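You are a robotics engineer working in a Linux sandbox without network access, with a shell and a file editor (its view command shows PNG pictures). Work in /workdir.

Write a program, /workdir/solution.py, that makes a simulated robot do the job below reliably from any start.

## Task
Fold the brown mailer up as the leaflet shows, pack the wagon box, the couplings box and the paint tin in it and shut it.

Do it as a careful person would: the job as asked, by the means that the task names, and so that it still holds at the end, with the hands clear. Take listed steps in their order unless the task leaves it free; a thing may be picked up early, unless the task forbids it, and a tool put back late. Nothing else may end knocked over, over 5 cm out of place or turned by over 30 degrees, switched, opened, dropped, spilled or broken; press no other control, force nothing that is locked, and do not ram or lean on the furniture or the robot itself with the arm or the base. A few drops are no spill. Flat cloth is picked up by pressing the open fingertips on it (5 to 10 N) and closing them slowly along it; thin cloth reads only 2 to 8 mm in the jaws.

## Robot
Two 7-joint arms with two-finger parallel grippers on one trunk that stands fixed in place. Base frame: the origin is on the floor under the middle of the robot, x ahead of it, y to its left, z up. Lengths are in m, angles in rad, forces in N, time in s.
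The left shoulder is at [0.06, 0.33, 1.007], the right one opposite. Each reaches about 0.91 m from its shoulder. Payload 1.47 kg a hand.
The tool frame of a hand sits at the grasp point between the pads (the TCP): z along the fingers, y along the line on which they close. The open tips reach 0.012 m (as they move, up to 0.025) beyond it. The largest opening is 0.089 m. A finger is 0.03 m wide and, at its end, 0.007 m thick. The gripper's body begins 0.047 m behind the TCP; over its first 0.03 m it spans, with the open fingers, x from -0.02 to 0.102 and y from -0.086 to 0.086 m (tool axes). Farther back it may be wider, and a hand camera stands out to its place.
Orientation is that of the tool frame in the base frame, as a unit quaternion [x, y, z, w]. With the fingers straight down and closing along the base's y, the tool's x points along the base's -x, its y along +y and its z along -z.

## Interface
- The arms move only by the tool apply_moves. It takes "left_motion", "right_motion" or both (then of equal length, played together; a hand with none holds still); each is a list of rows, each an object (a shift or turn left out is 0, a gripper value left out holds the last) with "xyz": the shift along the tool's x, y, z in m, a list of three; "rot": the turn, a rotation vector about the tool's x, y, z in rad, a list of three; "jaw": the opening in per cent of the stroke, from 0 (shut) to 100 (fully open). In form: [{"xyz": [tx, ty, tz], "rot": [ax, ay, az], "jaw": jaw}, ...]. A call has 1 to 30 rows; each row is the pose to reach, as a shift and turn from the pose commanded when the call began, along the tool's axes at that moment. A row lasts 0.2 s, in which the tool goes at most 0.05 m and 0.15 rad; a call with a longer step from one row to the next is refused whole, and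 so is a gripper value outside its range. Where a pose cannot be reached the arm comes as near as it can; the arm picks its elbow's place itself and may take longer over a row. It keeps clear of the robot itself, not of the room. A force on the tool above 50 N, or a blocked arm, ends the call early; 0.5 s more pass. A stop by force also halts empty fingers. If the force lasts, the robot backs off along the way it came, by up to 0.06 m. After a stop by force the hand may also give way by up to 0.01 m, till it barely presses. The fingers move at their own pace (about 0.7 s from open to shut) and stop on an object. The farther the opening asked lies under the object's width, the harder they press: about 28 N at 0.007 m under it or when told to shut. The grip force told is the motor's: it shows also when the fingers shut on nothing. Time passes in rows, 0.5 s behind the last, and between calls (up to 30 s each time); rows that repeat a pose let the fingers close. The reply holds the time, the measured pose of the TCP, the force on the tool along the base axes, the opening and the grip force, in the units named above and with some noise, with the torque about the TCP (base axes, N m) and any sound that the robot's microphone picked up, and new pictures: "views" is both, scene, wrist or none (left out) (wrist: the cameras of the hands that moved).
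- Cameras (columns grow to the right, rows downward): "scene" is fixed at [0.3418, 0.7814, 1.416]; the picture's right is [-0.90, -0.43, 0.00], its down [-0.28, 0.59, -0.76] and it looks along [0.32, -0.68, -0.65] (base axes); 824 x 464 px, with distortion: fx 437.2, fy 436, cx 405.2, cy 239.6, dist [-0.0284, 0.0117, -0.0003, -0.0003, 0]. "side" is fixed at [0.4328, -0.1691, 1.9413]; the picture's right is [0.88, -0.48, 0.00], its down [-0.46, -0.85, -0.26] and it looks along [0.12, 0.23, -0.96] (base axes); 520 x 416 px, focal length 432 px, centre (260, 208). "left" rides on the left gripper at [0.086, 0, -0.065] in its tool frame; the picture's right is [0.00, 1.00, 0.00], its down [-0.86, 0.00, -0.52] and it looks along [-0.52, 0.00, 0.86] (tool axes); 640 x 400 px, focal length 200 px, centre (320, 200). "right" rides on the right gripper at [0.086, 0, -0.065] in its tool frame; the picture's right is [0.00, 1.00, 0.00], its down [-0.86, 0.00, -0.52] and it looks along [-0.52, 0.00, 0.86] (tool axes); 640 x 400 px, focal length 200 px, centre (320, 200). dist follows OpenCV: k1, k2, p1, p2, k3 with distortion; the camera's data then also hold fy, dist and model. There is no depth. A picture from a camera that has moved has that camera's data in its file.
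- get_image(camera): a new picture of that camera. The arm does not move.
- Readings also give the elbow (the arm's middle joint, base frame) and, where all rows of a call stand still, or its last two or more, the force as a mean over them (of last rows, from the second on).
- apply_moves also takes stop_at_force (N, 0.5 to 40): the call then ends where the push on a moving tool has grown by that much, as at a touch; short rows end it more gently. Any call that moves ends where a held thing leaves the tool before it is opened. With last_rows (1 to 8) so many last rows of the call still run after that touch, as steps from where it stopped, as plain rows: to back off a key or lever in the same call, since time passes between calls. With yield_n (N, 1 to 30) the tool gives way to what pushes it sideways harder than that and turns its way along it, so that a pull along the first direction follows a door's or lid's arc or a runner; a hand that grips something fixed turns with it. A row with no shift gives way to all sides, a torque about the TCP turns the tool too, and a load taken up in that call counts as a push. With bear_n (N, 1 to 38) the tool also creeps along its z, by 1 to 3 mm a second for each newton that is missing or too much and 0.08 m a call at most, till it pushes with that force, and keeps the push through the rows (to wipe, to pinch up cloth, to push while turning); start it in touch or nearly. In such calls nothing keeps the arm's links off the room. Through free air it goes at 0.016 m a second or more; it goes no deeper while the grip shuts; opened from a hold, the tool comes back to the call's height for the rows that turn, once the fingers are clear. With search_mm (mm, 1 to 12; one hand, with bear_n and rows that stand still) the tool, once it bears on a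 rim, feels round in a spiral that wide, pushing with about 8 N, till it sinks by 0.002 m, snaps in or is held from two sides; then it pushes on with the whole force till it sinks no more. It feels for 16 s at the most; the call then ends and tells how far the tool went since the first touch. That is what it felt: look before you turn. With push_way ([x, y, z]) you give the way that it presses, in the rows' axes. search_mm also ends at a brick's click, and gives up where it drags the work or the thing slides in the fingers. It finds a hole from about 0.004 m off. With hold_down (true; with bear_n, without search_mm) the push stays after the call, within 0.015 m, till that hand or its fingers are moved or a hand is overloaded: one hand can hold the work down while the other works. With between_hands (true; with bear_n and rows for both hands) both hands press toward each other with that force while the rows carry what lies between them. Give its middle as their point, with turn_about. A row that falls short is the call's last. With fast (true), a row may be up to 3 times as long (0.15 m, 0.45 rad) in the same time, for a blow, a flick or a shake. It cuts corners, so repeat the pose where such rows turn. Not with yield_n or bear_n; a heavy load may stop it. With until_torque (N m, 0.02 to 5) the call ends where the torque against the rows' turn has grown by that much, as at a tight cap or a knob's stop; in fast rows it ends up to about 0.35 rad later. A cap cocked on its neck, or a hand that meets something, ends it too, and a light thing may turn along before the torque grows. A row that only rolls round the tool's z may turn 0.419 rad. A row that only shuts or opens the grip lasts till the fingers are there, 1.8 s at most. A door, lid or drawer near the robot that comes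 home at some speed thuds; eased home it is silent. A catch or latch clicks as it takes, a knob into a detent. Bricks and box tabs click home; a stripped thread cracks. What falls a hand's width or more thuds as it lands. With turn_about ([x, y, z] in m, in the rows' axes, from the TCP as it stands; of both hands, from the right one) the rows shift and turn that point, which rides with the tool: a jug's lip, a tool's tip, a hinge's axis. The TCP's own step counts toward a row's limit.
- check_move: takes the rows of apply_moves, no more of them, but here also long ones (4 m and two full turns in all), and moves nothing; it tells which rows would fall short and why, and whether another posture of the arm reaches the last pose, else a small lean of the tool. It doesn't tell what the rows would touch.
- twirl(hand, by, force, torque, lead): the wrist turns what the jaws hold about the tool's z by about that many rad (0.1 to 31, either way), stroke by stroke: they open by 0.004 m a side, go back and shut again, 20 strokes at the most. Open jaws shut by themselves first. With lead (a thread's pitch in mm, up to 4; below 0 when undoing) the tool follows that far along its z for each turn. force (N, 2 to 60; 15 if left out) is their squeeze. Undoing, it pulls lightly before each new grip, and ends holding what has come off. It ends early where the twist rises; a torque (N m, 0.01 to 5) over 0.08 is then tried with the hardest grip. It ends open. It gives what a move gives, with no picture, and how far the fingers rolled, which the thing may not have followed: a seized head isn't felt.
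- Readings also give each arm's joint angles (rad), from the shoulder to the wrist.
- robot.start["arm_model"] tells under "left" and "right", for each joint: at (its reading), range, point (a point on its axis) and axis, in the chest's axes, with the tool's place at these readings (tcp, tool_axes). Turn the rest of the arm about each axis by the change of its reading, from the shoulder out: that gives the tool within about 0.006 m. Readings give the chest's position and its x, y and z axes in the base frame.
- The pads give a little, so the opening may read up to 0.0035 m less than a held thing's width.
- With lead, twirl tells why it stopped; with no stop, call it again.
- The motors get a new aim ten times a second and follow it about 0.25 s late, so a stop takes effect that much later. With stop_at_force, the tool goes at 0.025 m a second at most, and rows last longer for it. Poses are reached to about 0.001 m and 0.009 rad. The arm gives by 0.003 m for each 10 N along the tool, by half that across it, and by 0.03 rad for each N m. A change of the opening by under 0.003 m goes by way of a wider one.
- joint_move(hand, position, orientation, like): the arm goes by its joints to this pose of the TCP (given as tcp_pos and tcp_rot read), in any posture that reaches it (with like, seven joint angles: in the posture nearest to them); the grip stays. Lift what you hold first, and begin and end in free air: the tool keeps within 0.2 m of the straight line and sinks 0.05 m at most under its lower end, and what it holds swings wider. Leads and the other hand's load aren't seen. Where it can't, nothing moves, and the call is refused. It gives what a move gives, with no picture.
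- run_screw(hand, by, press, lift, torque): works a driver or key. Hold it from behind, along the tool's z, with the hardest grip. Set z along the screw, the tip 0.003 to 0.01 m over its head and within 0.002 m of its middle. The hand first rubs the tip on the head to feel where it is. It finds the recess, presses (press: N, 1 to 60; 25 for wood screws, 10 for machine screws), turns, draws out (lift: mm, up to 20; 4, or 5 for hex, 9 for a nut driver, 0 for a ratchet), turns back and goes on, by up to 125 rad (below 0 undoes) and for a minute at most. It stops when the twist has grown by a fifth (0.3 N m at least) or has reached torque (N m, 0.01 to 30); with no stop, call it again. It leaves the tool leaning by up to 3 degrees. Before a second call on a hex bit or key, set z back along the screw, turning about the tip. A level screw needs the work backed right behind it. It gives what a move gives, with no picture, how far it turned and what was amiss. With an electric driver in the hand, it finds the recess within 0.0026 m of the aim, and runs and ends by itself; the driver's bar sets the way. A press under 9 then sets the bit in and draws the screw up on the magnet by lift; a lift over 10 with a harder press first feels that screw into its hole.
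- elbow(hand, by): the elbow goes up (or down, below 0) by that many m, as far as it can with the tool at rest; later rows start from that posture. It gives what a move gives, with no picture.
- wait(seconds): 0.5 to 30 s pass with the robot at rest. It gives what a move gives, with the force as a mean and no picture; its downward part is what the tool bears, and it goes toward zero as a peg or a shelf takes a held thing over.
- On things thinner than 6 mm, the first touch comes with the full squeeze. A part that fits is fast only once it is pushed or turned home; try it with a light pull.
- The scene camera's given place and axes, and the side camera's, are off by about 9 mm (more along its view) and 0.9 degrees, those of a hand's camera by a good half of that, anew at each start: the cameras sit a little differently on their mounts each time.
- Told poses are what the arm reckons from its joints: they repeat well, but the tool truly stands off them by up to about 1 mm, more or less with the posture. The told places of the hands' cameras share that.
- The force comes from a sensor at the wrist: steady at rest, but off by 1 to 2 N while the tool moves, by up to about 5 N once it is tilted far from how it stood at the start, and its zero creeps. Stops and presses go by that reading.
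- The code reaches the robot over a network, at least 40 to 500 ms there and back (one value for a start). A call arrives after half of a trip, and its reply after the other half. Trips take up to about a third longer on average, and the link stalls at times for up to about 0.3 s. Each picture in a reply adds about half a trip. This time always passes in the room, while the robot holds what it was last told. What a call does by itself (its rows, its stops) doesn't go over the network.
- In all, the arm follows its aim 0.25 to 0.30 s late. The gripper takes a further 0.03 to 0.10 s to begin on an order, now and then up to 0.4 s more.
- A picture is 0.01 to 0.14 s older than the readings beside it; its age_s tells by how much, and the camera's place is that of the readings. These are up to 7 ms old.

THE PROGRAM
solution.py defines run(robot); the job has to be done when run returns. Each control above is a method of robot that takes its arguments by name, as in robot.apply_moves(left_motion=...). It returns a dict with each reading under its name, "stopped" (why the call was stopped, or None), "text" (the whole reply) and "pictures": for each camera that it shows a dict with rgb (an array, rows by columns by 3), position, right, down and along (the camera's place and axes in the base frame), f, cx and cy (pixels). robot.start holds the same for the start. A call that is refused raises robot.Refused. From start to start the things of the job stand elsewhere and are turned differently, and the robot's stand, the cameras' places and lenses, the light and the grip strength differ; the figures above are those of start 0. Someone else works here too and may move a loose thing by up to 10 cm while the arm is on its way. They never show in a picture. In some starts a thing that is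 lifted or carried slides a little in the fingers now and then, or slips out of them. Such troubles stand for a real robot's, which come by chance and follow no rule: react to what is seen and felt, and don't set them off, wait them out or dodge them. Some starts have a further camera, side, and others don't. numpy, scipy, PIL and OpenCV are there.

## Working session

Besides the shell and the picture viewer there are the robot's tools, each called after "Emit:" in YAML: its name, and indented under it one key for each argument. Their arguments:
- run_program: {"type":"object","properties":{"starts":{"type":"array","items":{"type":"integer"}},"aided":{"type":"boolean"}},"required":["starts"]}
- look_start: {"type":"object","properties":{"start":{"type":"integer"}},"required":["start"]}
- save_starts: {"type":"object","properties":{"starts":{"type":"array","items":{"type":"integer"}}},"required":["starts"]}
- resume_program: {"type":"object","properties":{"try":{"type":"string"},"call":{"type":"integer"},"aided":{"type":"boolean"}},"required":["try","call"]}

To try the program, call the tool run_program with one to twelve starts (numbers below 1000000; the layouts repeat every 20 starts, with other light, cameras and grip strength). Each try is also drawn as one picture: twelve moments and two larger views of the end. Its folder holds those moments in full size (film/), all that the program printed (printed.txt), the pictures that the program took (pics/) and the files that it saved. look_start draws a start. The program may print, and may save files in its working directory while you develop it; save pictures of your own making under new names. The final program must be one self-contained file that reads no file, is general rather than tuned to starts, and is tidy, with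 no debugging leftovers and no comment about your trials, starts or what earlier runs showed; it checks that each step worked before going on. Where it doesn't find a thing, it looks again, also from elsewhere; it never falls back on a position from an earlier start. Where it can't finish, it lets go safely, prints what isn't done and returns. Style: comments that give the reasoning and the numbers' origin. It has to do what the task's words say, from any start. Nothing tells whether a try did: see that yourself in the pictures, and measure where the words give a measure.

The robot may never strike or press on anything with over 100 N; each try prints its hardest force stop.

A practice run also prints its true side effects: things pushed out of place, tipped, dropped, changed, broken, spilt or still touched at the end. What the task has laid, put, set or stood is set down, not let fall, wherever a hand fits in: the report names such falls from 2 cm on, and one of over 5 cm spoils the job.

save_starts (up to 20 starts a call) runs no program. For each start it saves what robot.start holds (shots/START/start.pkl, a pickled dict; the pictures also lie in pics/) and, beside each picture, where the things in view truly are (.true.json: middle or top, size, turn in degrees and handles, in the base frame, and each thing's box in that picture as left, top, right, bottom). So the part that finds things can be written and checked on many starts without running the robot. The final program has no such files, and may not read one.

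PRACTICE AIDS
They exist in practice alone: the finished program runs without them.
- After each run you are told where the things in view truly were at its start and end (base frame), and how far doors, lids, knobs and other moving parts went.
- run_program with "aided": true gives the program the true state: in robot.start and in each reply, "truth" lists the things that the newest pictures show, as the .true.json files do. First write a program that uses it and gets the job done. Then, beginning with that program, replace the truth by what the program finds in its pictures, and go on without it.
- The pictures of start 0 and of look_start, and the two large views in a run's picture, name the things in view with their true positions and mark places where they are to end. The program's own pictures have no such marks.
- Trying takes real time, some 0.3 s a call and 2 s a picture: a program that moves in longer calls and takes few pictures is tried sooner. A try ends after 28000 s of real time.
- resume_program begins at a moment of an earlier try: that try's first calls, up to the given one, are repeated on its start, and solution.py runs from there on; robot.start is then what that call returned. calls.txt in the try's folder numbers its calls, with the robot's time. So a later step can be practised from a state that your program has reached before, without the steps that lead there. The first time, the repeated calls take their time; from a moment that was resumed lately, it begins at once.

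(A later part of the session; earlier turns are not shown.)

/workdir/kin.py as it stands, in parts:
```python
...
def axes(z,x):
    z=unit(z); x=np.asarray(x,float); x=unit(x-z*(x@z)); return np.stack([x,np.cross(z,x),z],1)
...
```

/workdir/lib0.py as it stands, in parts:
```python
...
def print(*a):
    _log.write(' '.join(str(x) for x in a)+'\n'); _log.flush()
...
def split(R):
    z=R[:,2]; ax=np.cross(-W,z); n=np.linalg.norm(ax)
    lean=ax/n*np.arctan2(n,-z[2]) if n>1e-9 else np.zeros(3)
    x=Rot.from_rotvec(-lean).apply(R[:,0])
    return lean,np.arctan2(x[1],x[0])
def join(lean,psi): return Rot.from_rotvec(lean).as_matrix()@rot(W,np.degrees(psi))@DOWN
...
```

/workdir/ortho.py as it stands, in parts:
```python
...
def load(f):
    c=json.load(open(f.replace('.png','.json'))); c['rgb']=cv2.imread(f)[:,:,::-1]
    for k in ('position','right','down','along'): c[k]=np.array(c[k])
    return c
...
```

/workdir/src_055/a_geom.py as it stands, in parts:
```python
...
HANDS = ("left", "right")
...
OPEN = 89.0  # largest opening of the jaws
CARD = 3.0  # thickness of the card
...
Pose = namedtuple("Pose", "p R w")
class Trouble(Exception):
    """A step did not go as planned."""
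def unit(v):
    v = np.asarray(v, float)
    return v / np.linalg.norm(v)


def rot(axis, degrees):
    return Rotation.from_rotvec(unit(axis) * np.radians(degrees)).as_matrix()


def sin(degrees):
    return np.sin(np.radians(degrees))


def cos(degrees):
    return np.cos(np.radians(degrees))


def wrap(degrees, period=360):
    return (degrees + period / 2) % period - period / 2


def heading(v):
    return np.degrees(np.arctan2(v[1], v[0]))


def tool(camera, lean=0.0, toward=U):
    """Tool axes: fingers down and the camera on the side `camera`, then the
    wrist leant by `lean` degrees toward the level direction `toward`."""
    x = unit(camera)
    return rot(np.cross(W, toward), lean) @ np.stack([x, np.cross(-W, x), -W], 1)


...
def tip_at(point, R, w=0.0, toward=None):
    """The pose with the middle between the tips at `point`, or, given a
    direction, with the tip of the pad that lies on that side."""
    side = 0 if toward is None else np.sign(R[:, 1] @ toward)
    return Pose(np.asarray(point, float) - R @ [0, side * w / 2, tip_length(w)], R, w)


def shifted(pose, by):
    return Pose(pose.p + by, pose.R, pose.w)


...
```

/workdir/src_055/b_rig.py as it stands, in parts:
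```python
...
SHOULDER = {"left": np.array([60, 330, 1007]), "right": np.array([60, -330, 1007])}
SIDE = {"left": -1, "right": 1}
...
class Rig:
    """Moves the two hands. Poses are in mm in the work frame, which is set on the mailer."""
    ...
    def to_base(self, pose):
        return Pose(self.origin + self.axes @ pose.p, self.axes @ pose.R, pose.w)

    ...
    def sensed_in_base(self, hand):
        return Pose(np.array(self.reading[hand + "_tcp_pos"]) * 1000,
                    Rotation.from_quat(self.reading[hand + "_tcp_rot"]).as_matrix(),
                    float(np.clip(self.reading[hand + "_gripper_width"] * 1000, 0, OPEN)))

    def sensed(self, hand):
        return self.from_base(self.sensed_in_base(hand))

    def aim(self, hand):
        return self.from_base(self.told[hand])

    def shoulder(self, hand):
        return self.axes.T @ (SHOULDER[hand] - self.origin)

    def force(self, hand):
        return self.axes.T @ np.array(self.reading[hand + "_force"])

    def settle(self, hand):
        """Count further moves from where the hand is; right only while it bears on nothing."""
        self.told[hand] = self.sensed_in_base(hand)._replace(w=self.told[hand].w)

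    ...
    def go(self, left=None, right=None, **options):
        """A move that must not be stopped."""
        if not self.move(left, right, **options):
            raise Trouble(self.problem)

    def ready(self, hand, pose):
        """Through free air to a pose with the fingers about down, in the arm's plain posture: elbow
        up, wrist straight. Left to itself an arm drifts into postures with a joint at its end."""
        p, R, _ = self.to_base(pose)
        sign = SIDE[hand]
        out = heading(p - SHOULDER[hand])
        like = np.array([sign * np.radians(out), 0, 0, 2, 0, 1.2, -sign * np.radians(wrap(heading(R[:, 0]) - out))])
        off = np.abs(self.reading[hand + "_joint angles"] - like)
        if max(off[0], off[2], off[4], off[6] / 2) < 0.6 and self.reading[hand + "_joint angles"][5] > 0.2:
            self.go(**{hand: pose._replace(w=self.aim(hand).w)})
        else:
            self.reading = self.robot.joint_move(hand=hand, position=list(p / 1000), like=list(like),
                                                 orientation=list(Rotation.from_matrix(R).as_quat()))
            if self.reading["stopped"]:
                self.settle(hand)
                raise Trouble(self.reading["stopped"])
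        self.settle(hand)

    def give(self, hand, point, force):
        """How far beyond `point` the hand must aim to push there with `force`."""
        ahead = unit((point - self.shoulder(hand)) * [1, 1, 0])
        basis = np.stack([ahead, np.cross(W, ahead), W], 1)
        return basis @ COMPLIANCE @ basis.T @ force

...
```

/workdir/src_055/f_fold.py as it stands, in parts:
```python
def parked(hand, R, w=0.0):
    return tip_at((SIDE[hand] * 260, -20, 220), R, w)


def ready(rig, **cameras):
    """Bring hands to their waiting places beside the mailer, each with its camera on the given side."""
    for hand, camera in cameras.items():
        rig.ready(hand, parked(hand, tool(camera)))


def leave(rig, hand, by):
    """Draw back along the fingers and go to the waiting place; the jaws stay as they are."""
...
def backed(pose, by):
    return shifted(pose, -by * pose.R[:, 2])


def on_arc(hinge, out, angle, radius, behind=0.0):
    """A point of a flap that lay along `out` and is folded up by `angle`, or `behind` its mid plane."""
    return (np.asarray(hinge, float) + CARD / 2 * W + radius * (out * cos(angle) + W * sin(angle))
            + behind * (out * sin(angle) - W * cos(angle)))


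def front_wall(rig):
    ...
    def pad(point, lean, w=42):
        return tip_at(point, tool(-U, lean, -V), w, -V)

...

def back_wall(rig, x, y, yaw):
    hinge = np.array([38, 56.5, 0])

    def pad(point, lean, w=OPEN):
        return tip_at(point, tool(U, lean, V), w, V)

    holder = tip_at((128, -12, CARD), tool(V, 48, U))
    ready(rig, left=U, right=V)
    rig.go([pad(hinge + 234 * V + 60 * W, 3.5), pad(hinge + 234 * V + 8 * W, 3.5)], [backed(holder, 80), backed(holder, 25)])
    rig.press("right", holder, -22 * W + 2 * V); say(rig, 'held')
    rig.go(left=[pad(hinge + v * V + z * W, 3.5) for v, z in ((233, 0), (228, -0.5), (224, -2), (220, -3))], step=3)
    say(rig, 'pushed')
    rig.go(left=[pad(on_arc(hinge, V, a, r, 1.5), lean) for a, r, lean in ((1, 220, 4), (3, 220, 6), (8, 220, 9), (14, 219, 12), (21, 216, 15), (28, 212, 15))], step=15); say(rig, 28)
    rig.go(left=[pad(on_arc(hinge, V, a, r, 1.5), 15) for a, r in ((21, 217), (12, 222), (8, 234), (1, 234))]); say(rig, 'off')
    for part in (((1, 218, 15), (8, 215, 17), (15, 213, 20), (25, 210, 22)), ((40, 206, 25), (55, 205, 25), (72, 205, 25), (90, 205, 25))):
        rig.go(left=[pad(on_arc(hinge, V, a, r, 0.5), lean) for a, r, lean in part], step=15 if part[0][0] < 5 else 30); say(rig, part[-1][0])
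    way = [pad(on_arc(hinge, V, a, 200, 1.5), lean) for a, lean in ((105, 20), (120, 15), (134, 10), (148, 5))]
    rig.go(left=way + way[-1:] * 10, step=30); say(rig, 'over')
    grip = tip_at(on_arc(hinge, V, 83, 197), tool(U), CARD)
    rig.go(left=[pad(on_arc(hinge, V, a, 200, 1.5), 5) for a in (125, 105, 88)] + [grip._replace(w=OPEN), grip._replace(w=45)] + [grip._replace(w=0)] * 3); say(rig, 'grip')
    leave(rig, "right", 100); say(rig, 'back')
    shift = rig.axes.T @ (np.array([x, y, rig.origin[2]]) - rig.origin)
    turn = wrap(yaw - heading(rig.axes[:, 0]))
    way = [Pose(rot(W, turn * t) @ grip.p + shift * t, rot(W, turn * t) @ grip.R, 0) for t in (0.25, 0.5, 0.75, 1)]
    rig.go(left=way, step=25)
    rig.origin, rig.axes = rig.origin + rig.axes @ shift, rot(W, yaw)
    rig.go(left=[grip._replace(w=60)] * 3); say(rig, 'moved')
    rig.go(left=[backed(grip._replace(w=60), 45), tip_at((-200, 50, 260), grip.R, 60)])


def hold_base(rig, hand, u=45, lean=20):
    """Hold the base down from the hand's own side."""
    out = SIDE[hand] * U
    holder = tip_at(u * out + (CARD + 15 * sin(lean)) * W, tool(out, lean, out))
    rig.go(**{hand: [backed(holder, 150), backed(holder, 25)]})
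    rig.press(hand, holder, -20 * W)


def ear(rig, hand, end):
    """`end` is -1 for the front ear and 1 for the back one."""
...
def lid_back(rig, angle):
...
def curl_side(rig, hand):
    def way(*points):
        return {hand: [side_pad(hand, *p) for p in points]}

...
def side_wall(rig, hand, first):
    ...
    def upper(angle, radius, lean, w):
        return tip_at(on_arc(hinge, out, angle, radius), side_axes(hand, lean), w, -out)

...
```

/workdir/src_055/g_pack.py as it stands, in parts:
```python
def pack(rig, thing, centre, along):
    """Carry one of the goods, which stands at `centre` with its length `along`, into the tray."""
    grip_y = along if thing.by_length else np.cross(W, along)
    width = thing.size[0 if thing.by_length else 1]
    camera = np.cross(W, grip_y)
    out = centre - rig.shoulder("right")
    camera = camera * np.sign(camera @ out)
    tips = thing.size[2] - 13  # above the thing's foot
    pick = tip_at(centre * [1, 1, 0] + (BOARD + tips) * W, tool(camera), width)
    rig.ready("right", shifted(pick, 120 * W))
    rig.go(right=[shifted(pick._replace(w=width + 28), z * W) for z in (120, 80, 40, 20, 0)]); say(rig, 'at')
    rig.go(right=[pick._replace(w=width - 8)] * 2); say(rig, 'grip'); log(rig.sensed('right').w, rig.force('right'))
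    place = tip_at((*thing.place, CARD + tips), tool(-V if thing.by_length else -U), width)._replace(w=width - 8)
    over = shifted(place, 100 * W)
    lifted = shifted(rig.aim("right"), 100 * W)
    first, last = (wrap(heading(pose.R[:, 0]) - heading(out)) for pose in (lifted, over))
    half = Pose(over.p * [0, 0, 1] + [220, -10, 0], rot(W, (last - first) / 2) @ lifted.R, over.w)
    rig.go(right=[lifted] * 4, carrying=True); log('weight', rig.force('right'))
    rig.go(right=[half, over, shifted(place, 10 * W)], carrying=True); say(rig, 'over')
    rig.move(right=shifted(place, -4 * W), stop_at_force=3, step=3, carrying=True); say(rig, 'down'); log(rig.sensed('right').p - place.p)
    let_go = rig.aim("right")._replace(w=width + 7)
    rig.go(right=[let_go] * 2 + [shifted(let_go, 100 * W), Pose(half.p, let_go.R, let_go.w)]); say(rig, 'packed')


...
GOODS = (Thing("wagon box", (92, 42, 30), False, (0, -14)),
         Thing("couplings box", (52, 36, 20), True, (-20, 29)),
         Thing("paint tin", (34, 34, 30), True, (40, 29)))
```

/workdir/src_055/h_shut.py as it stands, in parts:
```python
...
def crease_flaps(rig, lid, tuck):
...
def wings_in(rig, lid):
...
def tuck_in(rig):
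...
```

View /workdir/pics/t.png

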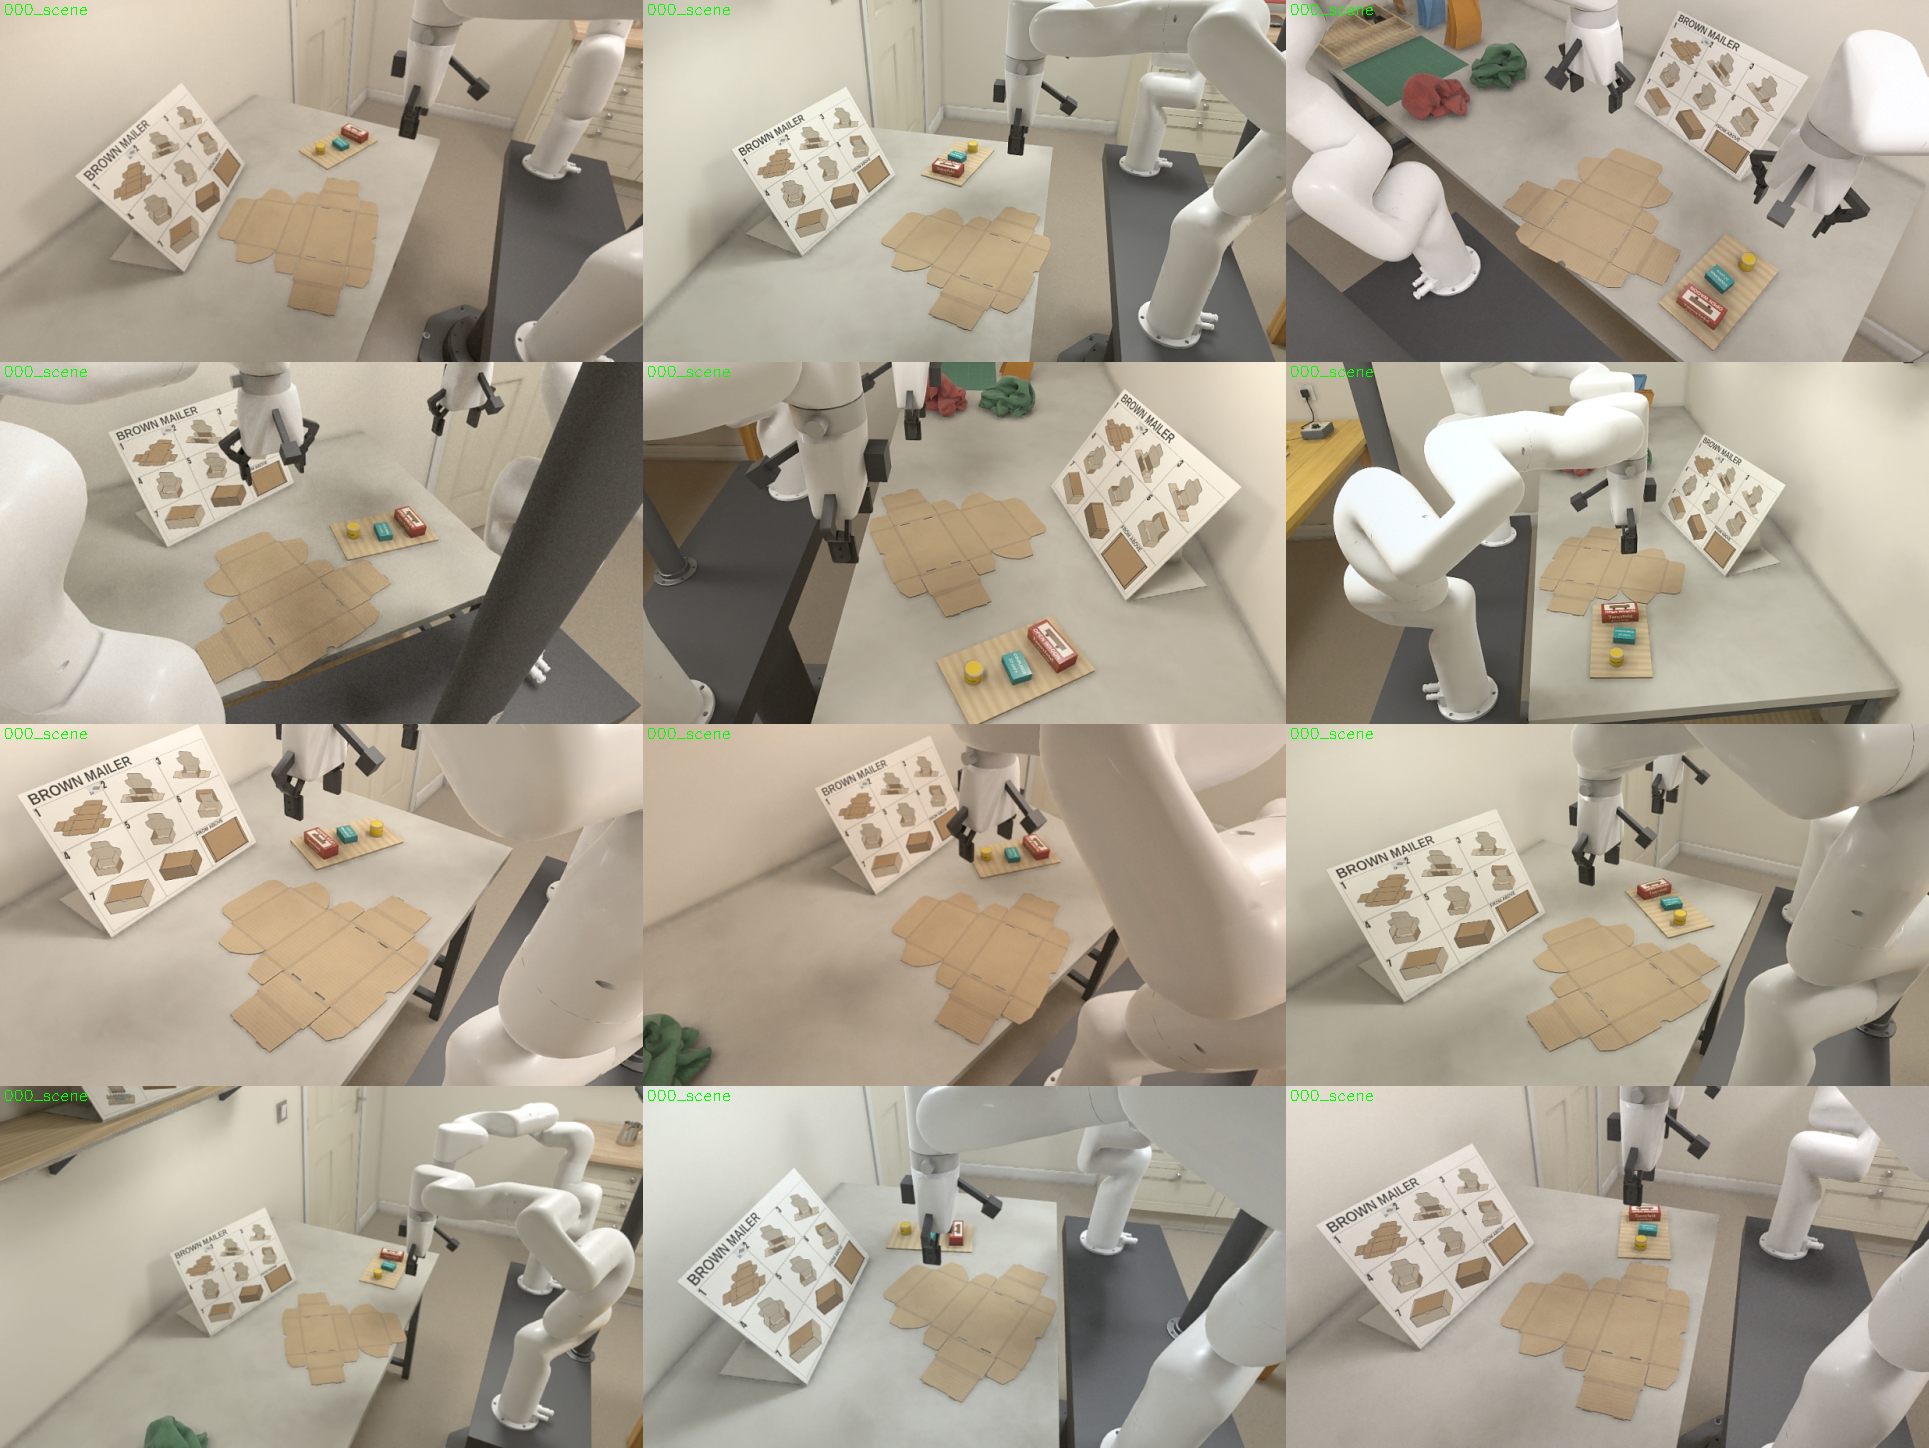

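```bash
cd /workdir; cat > lay2.py <<'E'
import json,glob,numpy as np
for s in range(20):
    T={}
    for f in glob.glob(f'shots/{s}/pics/*.true.json'):
        for t in json.load(open(f))['things']: T[t['name']]=t
    m=T['brown mailer']; b=T['goods board']; a=np.radians(b['yaw']); R=np.array([[np.cos(a),-np.sin(a)],[np.sin(a),np.cos(a)]])
    C=np.array([[sx*70,sy*125] for sx in(-1,1) for sy in(-1,1)])@R.T+np.array(b['centre'][:2])*1000
    top=C[np.argsort(-C[:,1])[:2]].round().astype(int).tolist()
    g=[(n[0],)+tuple(int(v*1000) for v in T[n]['centre'][:2]) for n in('wagon box','couplings box','paint tin')]
    others=[(n,[int(v*1000) for v in t.get('centre',t.get('top'))[:2]]) for n,t in T.items() if not n.startswith('brown') and n not in('wagon box','couplings box','paint tin','goods board')]
    print(s,[int(v*1000) for v in m['centre'][:2]],int(m['yaw']),'board top',top,g,others)
E
python lay2.py; cat reach.py | head -40
```

```text
import sys; sys.path.insert(0,'/workdir')
import kin
exec(open('/workdir/src/a_geom.py').read())
np.set_printoptions(precision=1,suppress=True,linewidth=200)
def ik(h,pose,place):
    A=rot(W,place[2]); p=A@pose.p+[place[0],place[1],740]; R=A@pose.R
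    q,e=kin.solve(h,p,R); P=kin.ARM[h].fk(q)[2]
    return q,e,P
def show(tag,h,pose,places):
    s=f'{tag:12s}'
    for pl in places:
        q,e,P=ik(h,pose,pl); d=np.linalg.norm(P[5]-P[1])
        s+=f' | d{d:3.0f} j2{q[1]:4.1f} j4{q[3]:4.1f} j5{q[4]:4.1f} j6{q[5]:4.1f} j7{q[6]:4.1f}'+(f' MISS{e:.0f}' if e>1 else '')
    print(s)
if __name__=='__main__':
    places=[(358,178,-74),(420,220,-90),(470,200,-90)]
    t=unit([-1,-.27,0]); R=tool(-np.cross(W,t),50,t)
    for u,v in ((124,92),(125,58),(115,40),(95,20),(60,29)): show(f'lfe {u}','left',tip_at((-u,-v,25),R),places)
    show('lfe app','left',tip_at((-190,-95,85),tool(V,50,-U)),places)
    show('lfe str','left',tip_at((-124,-92,28),tool(V,50,-U)),places)
    show('lbe','left',tip_at((-124,92,28),tool(V,50,-U)),places)
    show('rbe','right',tip_at((60,29,25),tool(V,50,U)),places)
    show('rbe','right',tip_at((124,92,25),tool(V,50,U)),places)
    show('l side','left',tip_at((-232,0,6),tool(V,40,-U)),places)
    show('r side','right',tip_at((232,0,6),tool(-V,40,U)),places)
    show('r pinch','right',tip_at((90,0,24),tool(-V)),places)
    show('r hold','right',tip_at((45,0,3),tool(U,20,U)),places)
    show('tuck','left',tip_at((38,290,0),tool(-U,15,V),89,V),places)
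    show('tuck25','left',tip_at((38,247,90),tool(-U,22,V),89,V),places)
    show('tuck148','left',tip_at((38,-113,107),tool(-U,5,V),89,V),places)
    show('front','right',tip_at((28,-128,3),tool(U,40,-V),89,-V),places)
    show('pack','right',tip_at((0,0,10),tool(-V),50),places)
    show('pack hi','right',tip_at((0,0,130),tool(-V),50),places)Traceback (most recent call last):
  File "/workdir/lay2.py", line 6, in <module>
    m=T['brown mailer']; b=T['goods board']; a=np.radians(b['yaw']); R=np.array([[np.cos(a),-np.sin(a)],[np.sin(a),np.cos(a)]])
                           ~^^^^^^^^^^^^^^^
KeyError: 'goods board'
```

```bash
cd /workdir; sed -i "s/b=T\['goods board'\];/b=T.get('goods board',dict(yaw=0,centre=[0,-9]));/; s/for n in('wagon box','couplings box','paint tin')\]/for n in('wagon box','couplings box','paint tin') if n in T]/" lay2.py; python lay2.py
```

```text
0 [564, 236] -76 board top [[-70, -8875], [70, -8875]] [('w', 673, -213), ('c', 693, -135), ('p', 739, -72)] []
1 [458, 211] -105 board top [[-70, -8875], [70, -8875]] [('w', 652, -150), ('c', 641, -230), ('p', 602, -298)] []
2 [345, 181] -78 board top [[302, -62], [552, -80]] [('w', 347, -136), ('c', 427, -131), ('p', 501, -156)] []
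3 [311, 21] -79 board top [[410, -145], [550, -160]] [('w', 459, -351), ('c', 458, -271), ('p', 486, -198)] []
4 [450, 115] -64 board top [[-70, -8875], [70, -8875]] [('w', 698, -181), ('c', 632, -226), ('p', 556, -243)] []
5 [348, 133] -110 board top [[348, -53], [488, -68]] [('w', 413, -110), ('c', 415, -191), ('p', 388, -263)] []
6 [377, 120] -99 board top [[581, -79], [707, -140]] [('w', 621, -155), ('c', 595, -231), ('p', 545, -290)] []
7 [361, 179] -74 board top [[593, 25], [718, -38]] [('w', 565, -185), ('c', 592, -109), ('p', 643, -51)] []
8 [356, 154] -118 board top [[353, -54], [266, -164]] [('w', 468, -232), ('c', 398, -191), ('p', 351, -129)] []
9 [689, 263] 122 board top [[676, -75], [536, -77]] [('w', 609, -276), ('c', 598, -196), ('p', 617, -121)] []
10 [342, 45] -111 board top [[682, -178], [433, -204]] [('w', 490, -269), ('c', 569, -251), ('p', 646, -262)] []
11 [383, 84] -88 board top [[479, -141], [343, -173]] [('w', 457, -352), ('c', 428, -276), ('p', 431, -198)] []
12 [374, 158] -105 board top [[639, -23], [504, -59]] [('w', 585, -89), ('c', 615, -164), ('p', 615, -242)] [('mailer leaflet', [859, 230])]
13 [341, 262] -64 board top [[397, 2], [530, -42]] [('w', 448, -68), ('c', 433, -147), ('p', 390, -212)] []
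14 [345, 206] -93 board top [[679, 53], [546, 9]] [('w', 627, -17), ('c', 662, -90), ('p', 666, -167)] []
15 [358, 165] -62 board top [[535, -90], [289, -134]] [('w', 498, -169), ('c', 421, -192), ('p', 344, -185)] []
16 [443, 224] -110 board top [[-70, -8875], [70, -8875]] [('w', 458, -110), ('c', 436, -188), ('p', 388, -249)] []
17 [363, 113] -57 board top [[-70, -8875], [70, -8875]] [('w', 628, -256), ('c', 580, -191), ('p', 562, -115)] []
18 [548, 240] -66 board top [[736, -116], [494, -181]] [('w', 561, -235), ('c', 636, -205), ('p', 713, -205)] []
19 [435, 173] -114 board top [[-70, -8875], [70, -8875]] [('w', 574, -288), ('c', 643, -247), ('p', 720, -235)] []
```

```bash
cd /workdir; ls runs/055_start7 runs/055_start7/pics | head -30; cat runs/055_start7/pics/*_left.json | head -c 900; echo; python - <<'E'
import pickle
d=pickle.load(open('shots/7/start.pkl','rb')); print(d.keys()); print({k:(v if k!='rgb' else v.shape) for k,v in d['pictures']['left'].items()})
for s in range(0,20,3):
    d=pickle.load(open(f'shots/{s}/start.pkl','rb')); c=d['pictures']['left']; print(s,d['left_tcp_pos'],d['right_tcp_pos'],c['f'],c['cx'],c['cy'],c.get('dist'),c['rgb'].shape,d['chest position'])
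E
```

```text
runs/055_start7:
calls.txt
end.png
end2.png
end2left.png
end2right.png
endleft.png
endright.png
film
film.png
log.txt
pics
printed.txt
solution.py
x.png
xleft.png
xright.png

runs/055_start7/pics:
244_scene.json
244_scene.png
245_left.json
245_left.png
246_right.json
246_right.png
263_scene.json
263_scene.png
264_left.json
264_left.png
265_right.json
{"position": [0.5358, 0.5199, 1.0086], "right": [0.0147, -0.7691, 0.639], "down": [-0.7518, 0.4128, 0.5142], "along": [-0.6591, -0.488, -0.5722], "f": 199.7, "cx": 320.0, "cy": 200.0, "age_s": 0.028}{"position": [0.4128, 0.5659, 1.0498], "right": [0.9977, -0.0676, 0.0007], "down": [-0.0583, -0.8564, 0.5131], "along": [-0.034, -0.512, -0.8584], "f": 199.7, "cx": 320.0, "cy": 200.0, "age_s": 0.042}{"position": [0.4128, 0.5659, 1.0498], "right": [0.9977, -0.0676, 0.0007], "down": [-0.0583, -0.8564, 0.5131], "along": [-0.034, -0.512, -0.8584], "f": 199.7, "cx": 320.0, "cy": 200.0, "age_s": 0.03}
dict_keys(['stopped', 'text', 'time', 'left_tcp_pos', 'left_tcp_rot', 'left_force', 'left_wrist_torque', 'left_gripper_width', 'left_grasp_force', 'left_joint angles', 'left_elbow', 'right_tcp_pos', 'right_tcp_rot', 'right_force', 'right_wrist_torque', 'right_gripper_width', 'right_grasp_force', 'right_joint angles', 'right_elbow', 'chest position', 'chest axes', 'pictures', 'arm_model'])
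{'position': array([0.3267, 0.2085, 1.1095]), 'right': array([-0.0041,  1.    ,  0.0012]), 'down': array([0.8557, 0.0029, 0.5175]), 'along': array([ 0.5175,  0.0031, -0.8557]), 'f': 199.7, 'cx': 320.0, 'cy': 200.0, 'age_s': 0.019, 'rgb': (400, 640, 3)}
0 [0.4262, 0.1803, 1.0793] [0.4631, -0.6522, 1.0464] 199.7 320.0 200.0 None (400, 640, 3) [0.0001, 0.0001, 1.0072]
3 [0.3908, 0.0271, 1.0571] [0.4542, -0.4232, 1.0243] 199.7 320.0 200.0 None (400, 640, 3) [-0.0, 0.0, 1.0069]
6 [0.4508, 0.1055, 1.0513] [0.4611, -0.2812, 1.0241] 199.7 320.0 200.0 None (400, 640, 3) [0.0001, 0.0001, 1.007]
9 [0.4141, 0.2064, 1.0665] [0.4376, -0.1517, 1.0688] 199.7 320.0 200.0 None (400, 640, 3) [-0.0, 0.0, 1.0071]
12 [0.6263, 0.2151, 0.9836] [0.4128, -0.209, 1.035] 199.7 320.0 200.0 None (400, 640, 3) [-0.0, 0.0, 1.007]
15 [0.4391, 0.1463, 1.0066] [0.425, -0.1835, 1.0128] 199.7 320.0 200.0 None (400, 640, 3) [-0.0001, -0.0, 1.0069]
18 [0.4529, 0.2, 1.0678] [0.442, -0.1374, 1.0483] 199.7 320.0 200.0 None (400, 640, 3) [0.0001, 0.0001, 1.007]
```

```bash
cd /workdir; cat > src/e_place.py <<'E'


# Places on the flat blank where a finger tip has 25 mm of card all round it.
PRESS_POINTS = [np.array([u * side, v, 0.0]) for side in (-1, 1)
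                for u, v in ((190, 0), (124, 0), (55, 0), (55, -87), (55, 87), (55, 172), (35, 253))]
MIDDLE = np.array([0, 60, 0])  # of the flat blank


def slide_blank(rig, place, yaw, table_edge):
    """Slide the flat blank toward `place` and `yaw` (base frame) under the tips of both hands,
    as far as they can go in one stroke. Pad grips card better than card grips the table."""
    turn = wrap(yaw - heading(rig.axes[:, 0]))
    shift = rig.axes.T @ (place + rot(W, yaw) @ MIDDLE - rig.origin) - MIDDLE

    def carried(point, share):
        return MIDDLE + rot(W, turn * share) @ (point - MIDDLE) + shift * share

    def reach(hand, point):
        return np.linalg.norm((point - rig.shoulder(hand))[:2])

    def margin(left, right):
        """Room to spare, in mm: the hands apart and not crossed, over the table, and in reach."""
        apart = rig.axes @ (left - right)
        return min(np.linalg.norm(apart) - 190, apart[1] - 100,
                   *[min((rig.origin + rig.axes @ point)[0] - table_edge, reach(hand, point) - 240, 780 - reach(hand, point))
                     for hand, point in zip(HANDS, (left, right))])

    for share in (1, 0.7, 0.5, 0.35, 0.2):
        room, points = max(((min(margin(carried(a, share * t), carried(b, share * t)) for t in (0, 0.5, 1)), (a, b))
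                            for a in PRESS_POINTS for b in PRESS_POINTS), key=lambda choice: choice[0])
        if room > 0 and abs(turn * share) < 60:
            break
    else:
        raise Trouble("the blank lies out of reach")
    log('slide', share, turn, shift, points, room)
    touch = {}
    for hand, point in zip(HANDS, points):
        inward = unit((rig.shoulder(hand) - point) * [1, 1, 0])
        lean = np.interp(max(reach(hand, point), reach(hand, carried(point, share))), (600, 800), (0, 32))
        touch[hand] = tip_at(point + (CARD + 15 * sin(lean)) * W, tool(-inward, lean, inward))
    rig.ready(**{hand: shifted(touch[hand], 150 * W) for hand in HANDS})
    rig.go(*[[shifted(touch[hand], z * W) for z in (150, 60, 6)] for hand in HANDS])
    for hand in HANDS:
        rig.settle(hand)
    rig.go(*[shifted(touch[hand], rig.give(hand, touch[hand].p, -8 * W)) for hand in HANDS], step=6); say(rig, 'on blank')
    ways = [[shifted(rig.aim(hand), carried(point, share * t) - point) for t in (0.25, 0.5, 0.75, 1)]
            for hand, point in zip(HANDS, points)]
    rig.go(*ways, step=25); say(rig, 'slid')
    rig.go(*[[shifted(way[-1], z * W) for z in (10, 150)] for way in ways])
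    rig.origin, rig.axes = rig.origin + rig.axes @ carried(np.zeros(3), share), rot(W, turn * share) @ rig.axes
E
python - <<'E'
import re
s=open('src/b_rig.py').read()
a=s.index('    def ready(self'); b=s.index('    def give(')
s=s[:a]+'''    def ready(self, **poses):
        """Through free air to poses with the fingers about down, in the arms' plain posture: elbow
        up, wrist straight. Left to itself an arm drifts into postures with a joint at its end."""
        near = {}
        for hand, pose in poses.items():
            p, R, _ = self.to_base(pose)
            sign = SIDE[hand]
            out = heading(p - SHOULDER[hand])
            like = np.array([sign * np.radians(out), 0, 0, 2, 0, 1.2, -sign * np.radians(wrap(heading(R[:, 0]) - out))])
            joints = self.reading[hand + "_joint angles"]
            off = np.abs(joints - like)
            if max(off[0], off[2], off[4], off[6] / 3.4) < 0.6 and joints[5] > 0.2:
                near[hand] = pose._replace(w=self.aim(hand).w)
                continue
            self.reading = self.robot.joint_move(hand=hand, position=list(p / 1000), like=list(like),
                                                 orientation=list(Rotation.from_matrix(R).as_quat()))
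            self.settle(hand)
            if self.reading["stopped"]:
                raise Trouble(self.reading["stopped"])
        if near:
            self.go(**near)
        for hand in near:
            self.settle(hand)

'''+s[b:]
open('src/b_rig.py','w').write(s)
s=open('src/f_fold.py').read()
s=s.replace('''    for hand, camera in cameras.items():
        rig.ready(hand, parked(hand, tool(camera)))
''','''    rig.ready(**{hand: parked(hand, tool(camera)) for hand, camera in cameras.items()})
''')
a=s.index('    grip = tip_at(on_arc(hinge, V, 83, 197)'); b=s.index('def hold_base')
s=s[:a]+'''    way = [pad(on_arc(hinge, V, a, 200, 1.5), 5) for a in (125, 105, 88)] + [tip_at(on_arc(hinge, V, 78, 197), tool(U), OPEN)]
    rig.go(left=way + [backed(way[-1], 45), tip_at((-200, 50, 260), tool(U), OPEN)])
    leave(rig, "right", 100); say(rig, 'back')


'''+s[b:]
s=s.replace('def back_wall(rig, x, y, yaw):','def back_wall(rig):')
open('src/f_fold.py','w').write(s)
s=open('src/g_pack.py').read()
s=s.replace('rig.ready("right", shifted(pick, 120 * W))','rig.ready(right=shifted(pick, 120 * W))')
open('src/g_pack.py','w').write(s)
E
cat > src/y_dev.py <<'E'

import pickle
np.set_printoptions(precision=1, suppress=True, linewidth=200)
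_log = open('log.txt', 'w')
def log(*a):
    _log.write(' '.join(str(x) for x in a) + '\n'); _log.flush()
TRUTH = {}
def note(o):
    for t in o.get('truth', []) or []: TRUTH[t['name'].replace('brown mailer ', '')] = t
def true_pose(T):
    t = T['brown mailer']; c = np.array(t['centre'][:2]) * 1000; y = np.radians(t['yaw'])
    R = np.array([[np.cos(y), -np.sin(y)], [np.sin(y), np.cos(y)]]); A = [[1, 0, 0], [0, 1, 0], [0, 0, 57.3]]; b = [0, 0, 0]
    for n, p in (('front wall', (0, -56.5)), ('back wall', (0, 56.5)), ('left outer wall', (-93.2, 0)), ('right outer wall', (93.2, 0))):
        if n in T:
            q = R @ p; d = np.array(T[n]['pivot'][:2]) * 1000 - c - q
            if abs(d).max() < 2.2:
                A += [[1, 0, -q[1]], [0, 1, q[0]]]; b += list(d)
                A += [[0, 0, 50]]; b += [50 * np.radians(wrap(heading(T[n]['axis']) - t['yaw'], 90))]
    d = np.linalg.lstsq(np.array(A, float), np.array(b, float), rcond=None)[0]
    return np.array([*(c + d[:2]), t['yaw'] + np.degrees(d[2])])
def truth_frame(g):
    note(g.reading); p = true_pose(TRUTH); g.origin = np.array([p[0], p[1], 740.]); g.axes = rot(W, p[2])
def truth_angles(g=None):
    return {''.join(w[0] for w in n.split()): t['now'] for n, t in TRUTH.items() if 'now' in t}
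def say(g, tag, hands=HANDS):
    o = g.reading; note(o)
    tr = sorted(o.get('truth', []) or [], key=lambda t: t['name'])
    a = ' '.join(f"{''.join(w[0] for w in t['name'].split()[2:])}={t['now']:.0f}" for t in tr if 'now' in t and abs(t['now']) > 2.5)
    m = ' '.join(f"M{np.round(g.axes.T @ (np.array(t['centre']) * 1000 - g.origin))} {wrap(t['yaw'] - heading(g.axes[:, 0])):.0f} {t['tilt']}" for t in tr if t['name'] == 'brown mailer')
    snd = [l for l in o.get('text', '').split('\n') if 'click' in l or 'thud' in l]
    log(f"{tag} t={o['time']:.0f}", *[f"{h[0].upper()} e{np.round(g.sensed(h).p - g.aim(h).p).astype(int)} F{np.round(g.force(h)).astype(int)} w{g.sensed(h).w:.0f}" for h in hands if np.linalg.norm(g.force(h)) > 1.5 or np.linalg.norm(g.sensed(h).p - g.aim(h).p) > 2.5], '|', a, m, '|', o.get('stopped') or '', *snd)
def guarded(f):
    def run(robot):
        try: f(robot)
        except (Trouble, robot.Refused) as e:
            import traceback; log('TROUBLE', e, [l.name + ':' + str(l.lineno) for l in traceback.extract_tb(e.__traceback__)][1:])
    return run
def joints(g, tag=''):
    log(tag, *[f"{h[0].upper()} q{np.array(g.reading[h + '_joint angles'])} el{np.round(np.array(g.reading[h + '_elbow']) * 1000)}" for h in HANDS])
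def heard(o):
    l = [l for l in o.get('text', '').split('\n') if l and not l.startswith(('left_', 'right_', 'time', 'chest', 'truth', 'left joints', 'right joints', 'stopped', 'stops so'))]
    if l: log('HEARD', l)
_n = [0]
def shoot(g, name, cams=HANDS):
    out = {}; seen = {}
    for cam in cams:
        o = g.robot.get_image(camera=cam); note(o); c = dict(o['pictures'][cam])
        for t in o.get('truth', []) or []: seen[t['name'].replace('brown mailer ', '')] = t
        c['png'] = cv2.imencode('.png', c.pop('rgb'))[1]; out[cam] = c
    pickle.dump(dict(name=name, pictures=out, truth=seen, hands={h: tuple(g.sensed_in_base(h)) for h in HANDS}, frame=(g.origin, g.axes)), open(f'look_{_n[0]:02d}_{name}.pkl', 'wb')); _n[0] += 1
def viewpoint(hand, camera, target=(0, 30, 60), distance=360, lean=30):
    R = tool(camera, lean, SIDE[hand] * U)
    return Pose(np.array(target) - R @ (distance * np.array([-sin(12), 0, cos(12)]) + [86, 0, -65]), R, 0)
def refresh(g, name, left=V, right=V):
    g.ready(left=viewpoint('left', left), right=viewpoint('right', right))
    old = g.origin, g.axes
    shoot(g, name, ('scene',) + HANDS); g.reading['truth'] = []; truth_frame(g)
    log(f"LOOK {name} t={g.reading['time']:.0f}", old[1].T @ (g.origin - old[0]), f"{wrap(heading(g.axes[:, 0]) - heading(old[1][:, 0])):.1f}", ' '.join(f'{k}={v:.0f}' for k, v in sorted(truth_angles().items()) if abs(v) > 2.5))
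def dev_pack(g):
    for th in GOODS:
        t = TRUTH[th.name]; yaw = t['yaw'] if th.name != 'paint tin' else TRUTH['couplings box']['yaw']
        pack(g, th, g.axes.T @ (np.array(t['centre']) * 1000 - g.origin), g.axes.T @ rot(W, yaw) @ U)
E
cat > exp.py <<'E'
PLACES = {564: (500, 220), 689: (505, 220), 341: (470, 255), 345: (450, 240), 361: (440, 220), 311: (440, 190), 356: (470, 280), 548: (470, 220)}
@guarded
def run(g):
    g=rig=Rig(g); truth_frame(g)
    x0, y0 = PLACES.get(round(TRUTH['brown mailer']['centre'][0] * 1000), (450, 230))
    edge = min((g.origin + g.axes @ p)[0] for p in PRESS_POINTS) - 15
    for i in range(7):
        place = np.array([x0, y0, 740.])
        if np.linalg.norm(place - g.origin) < 15 and abs(wrap(heading(g.axes[:, 0]) + 90)) < 4: break
        slide_blank(g, place, -90, edge); old = g.origin, g.axes
        shoot(g, 'slid', ('scene',) + HANDS); g.reading['truth'] = []; truth_frame(g); log('miss', old[1].T @ (g.origin - old[0]), wrap(heading(g.axes[:, 0]) - heading(old[1][:, 0])))
    for c in (-V, V):
        refresh(g, 'cal', c, c)
    g.ready(**{h: tip_at((SIDE[h] * 110, 60, 150), tool(V)) for h in HANDS}); shoot(g, 'cal')
    g.ready(**{h: tip_at((SIDE[h] * 130, 30, 170), tool(SIDE[h] * U)) for h in HANDS}); shoot(g, 'cal')
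    g.ready(right=tip_at((300, 0, 200), tool(V))); shoot(g, 'goods', ('right',))
    g.ready(right=tip_at((400, 100, 250), tool(V))); shoot(g, 'goods', ('right',))
    back_wall(g); refresh(g, 'back')
    front_wall(g); refresh(g, 'front', V, -V)
    ready(g, left=-U, right=V); hold_base(g, 'left'); ear(g, 'right', 1); ear(g, 'right', -1); leave(g, 'right', 10); leave(g, 'left', 100); refresh(g, 'earsR')
    ready(g, left=V, right=U); hold_base(g, 'right', 30, 15); ear(g, 'left', 1); ear(g, 'left', -1); leave(g, 'left', 10); leave(g, 'right', 100); refresh(g, 'earsL', -V, V)
    lid_back(g, truth_angles()['bw'] - 4); refresh(g, 'lidback', V, -V)
    ready(g, left=-U, right=-V); hold_base(g, 'left', 30, 15); curl_side(g, 'right'); side_wall(g, 'right', True); leave(g, 'left', 100); refresh(g, 'sideR', -V, V)
    ready(g, left=V, right=U); hold_base(g, 'right', 30, 15); curl_side(g, 'left'); side_wall(g, 'left', False); leave(g, 'right', 100); refresh(g, 'sideL', -V, V)
    ready(g, left=-V); dev_pack(g); refresh(g, 'packed', -V, V)
    a = truth_angles(); crease_flaps(g, a['bw'] + a['l'], a['bw'] + a['l'] + a['tf']); refresh(g, 'creased', V, -V)
    a = truth_angles(); wings_in(g, a['bw'] + a['l']); refresh(g, 'wings', -V, V)
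    tuck_in(g); refresh(g, 'end', -V, V)
E
./mk; grep -h -E "^(==|front|back|released|tuck t|wide|pulled)" runs/03[0-9]_start7/log.txt runs/04[3-9]_start7/log.txt runs/05*_start7/log.txt | cut -c1-220 | tail -22
```

```text
built
17:34:41
tuck t=376 | bw=84 lbe=90 liw=97 low=90 lwt=82 l=-22 rbe=90 rwt=81 tf=16 M[-0.  1.  1.] 0 0 | 
released t=398 | lbe=90 lfe=90 liw=97 low=90 lwt=82 rfe=90 riw=99 rlw=47 row=90 rwt=81 M[-1. -8.  1.] 0 0 | 
== w1 t=398 | lbe=90 lfe=90 liw=97 low=90 lwt=82 rfe=90 riw=99 rlw=47 row=90 rwt=81 M[0. 0. 1.] 0 0 | 
tuck t=412 | bw=84 lbe=90 lwt=82 l=-18 rbe=90 riw=99 rlw=47 row=90 rwt=81 tf=32 M[-0.  4.  2.] 0 0 | 
released t=431 | lfe=90 liw=97 llw=55 low=90 lwt=82 rbe=90 rfe=90 riw=99 rlw=47 row=90 rwt=81 M[ 0. -3.  1.] 0 0 | 
== w2 t=431 | lfe=90 liw=97 llw=55 low=90 lwt=82 rbe=90 rfe=90 riw=99 rlw=47 row=90 rwt=81 M[0. 0. 1.] 0 0 | 
== end t=507 | llw=53 lwt=84 l=3 rbe=90 rfe=90 riw=95 rlw=46 row=90 rwt=84 tf=28 M[0. 0. 1.] 0 0 | 
tuck t=382 | bw=84 lbe=90 lwt=82 l=-24 rbe=90 riw=99 row=90 rwt=81 tf=18 M[0. 0. 1.] 0 0 | 
released t=398 | lbe=90 liw=97 llw=56 low=90 lwt=82 rbe=90 rfe=90 riw=99 row=90 rwt=81 M[-0.  1.  1.] 0 0 | 
tuck t=410 | bw=84 lbe=90 liw=97 llw=56 low=90 lwt=82 l=-22 rbe=90 rwt=81 tf=17 M[-0.  2.  1.] 0 0 | 
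tuck t=381 | bw=84 lbe=90 lwt=82 l=-24 rbe=90 riw=99 row=90 rwt=81 tf=18 M[0. 0. 2.] 0 0 | 
released t=396 | lbe=90 liw=97 llw=56 low=90 lwt=82 rbe=90 rfe=90 riw=99 row=90 rwt=81 M[-0.  1.  1.] 0 0 | 
tuck t=407 | bw=84 lbe=90 liw=97 llw=56 low=90 lwt=82 l=-22 rbe=90 rwt=81 tf=17 M[-0.  1.  1.] 0 0 | 
== creased t=446 | lbe=90 liw=97 llw=56 low=90 lwt=82 rfe=90 riw=98 rlw=56 row=90 rwt=82 tf=36 M[0. 0. 1.] 0 0 | 
wide t=459 | lbe=90 liw=97 llw=56 low=90 lwt=82 rbe=90 riw=98 rlw=56 rwt=82 tf=36 M[0. 0. 1.] 0 0 | 
tuck t=382 | bw=84 lbe=90 lwt=82 l=-24 rbe=90 riw=99 row=90 rwt=81 tf=18 M[0. 0. 1.] 0 0 | 
released t=398 | lbe=90 liw=97 llw=55 low=90 lwt=82 rbe=90 rfe=90 riw=99 row=90 rwt=81 M[-0.  2.  1.] 0 0 | 
tuck t=409 | bw=84 lbe=90 liw=97 llw=55 low=90 lwt=82 l=-22 rbe=90 rwt=81 tf=16 M[1. 2. 1.] 0 0 | 
== creased t=448 | liw=91 llw=54 low=90 lwt=88 rbe=89 rfe=90 riw=92 rlw=56 row=90 rwt=87 tf=51 M[0. 0. 1.] 0 0 | 
wide t=460 | lbe=89 liw=91 llw=54 low=90 lwt=88 riw=92 rlw=56 row=90 rwt=87 tf=51 M[0. 0. 1.] 0 0 | 
== end t=515 | fw=88 liw=91 llw=88 low=90 lwt=88 l=61 rlw=88 row=90 rwt=87 tf=41 M[0. 0. 1.] 0 0 | 
== end t=516 | liw=91 llw=89 low=90 lwt=88 l=92 riw=92 rlw=89 row=90 rwt=87 tf=87 M[0. 0. 1.] 0 0 | 
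```

```bash
cd /workdir; grep -h -E "^(at ear|grip|pulled|lid back|released|before)" runs/04[3-6]_start7/log.txt | cut -c1-200 | tail -8; tail -3 runs/035_start7/log.txt | cut -c1-200
```

```text
lid back t=168 R e[-2  5 12] F[ 2  1 14] w3 | bw=90 lbe=80 lfe=85 l=-6 rbe=34 rfe=81 M[ -3. 102.   3.] -57 1 | 
released t=180 | fw=70 lfe=85 rbe=56 rfe=81 M[-12. 107.   2.] -51 0 | 
at ear t=156 | bw=65 fw=70 lbe=80 l=10 rbe=79 rfe=81 M[0. 0. 1.] 0 0 | 
grip t=158 | bw=65 fw=70 lbe=80 l=10 rbe=90 rfe=81 M[1. 1. 2.] -1 0 | 
pulled t=160 R e[-2  1  4] F[0 0 4] w3 | bw=90 fw=70 lbe=80 l=10 rbe=87 rfe=81 M[-2.  4.  2.] -3 0 | 
before t=163 R e[-1  1  4] F[0 0 5] w3 | bw=90 fw=70 l=10 rbe=87 rfe=81 M[-2.  4.  2.] -3 0 | 
lid back t=168 L e[2 0 3] F[1 0 5] w3 R e[-2  2  5] F[-1  0  4] w3 | bw=90 fw=70 l=-53 rbe=90 rfe=81 tf=43 M[0. 0. 2.] 0 0 | 
released t=180 | lbe=80 lfe=85 rbe=80 rfe=81 M[0. 2. 1.] -1 0 | 
right_tcp_rot: [0.998, -0.02, 0.007, -0.061]
r
TROUBLE the right hand fell short ['side_wall:361', 'go:166']
```

```bash
cd /workdir; sed -i "s/truth_angles()\['bw'\] - 4/truth_angles()['bw']/" exp.py; ./mk
```

```text
built
17:34:59
```

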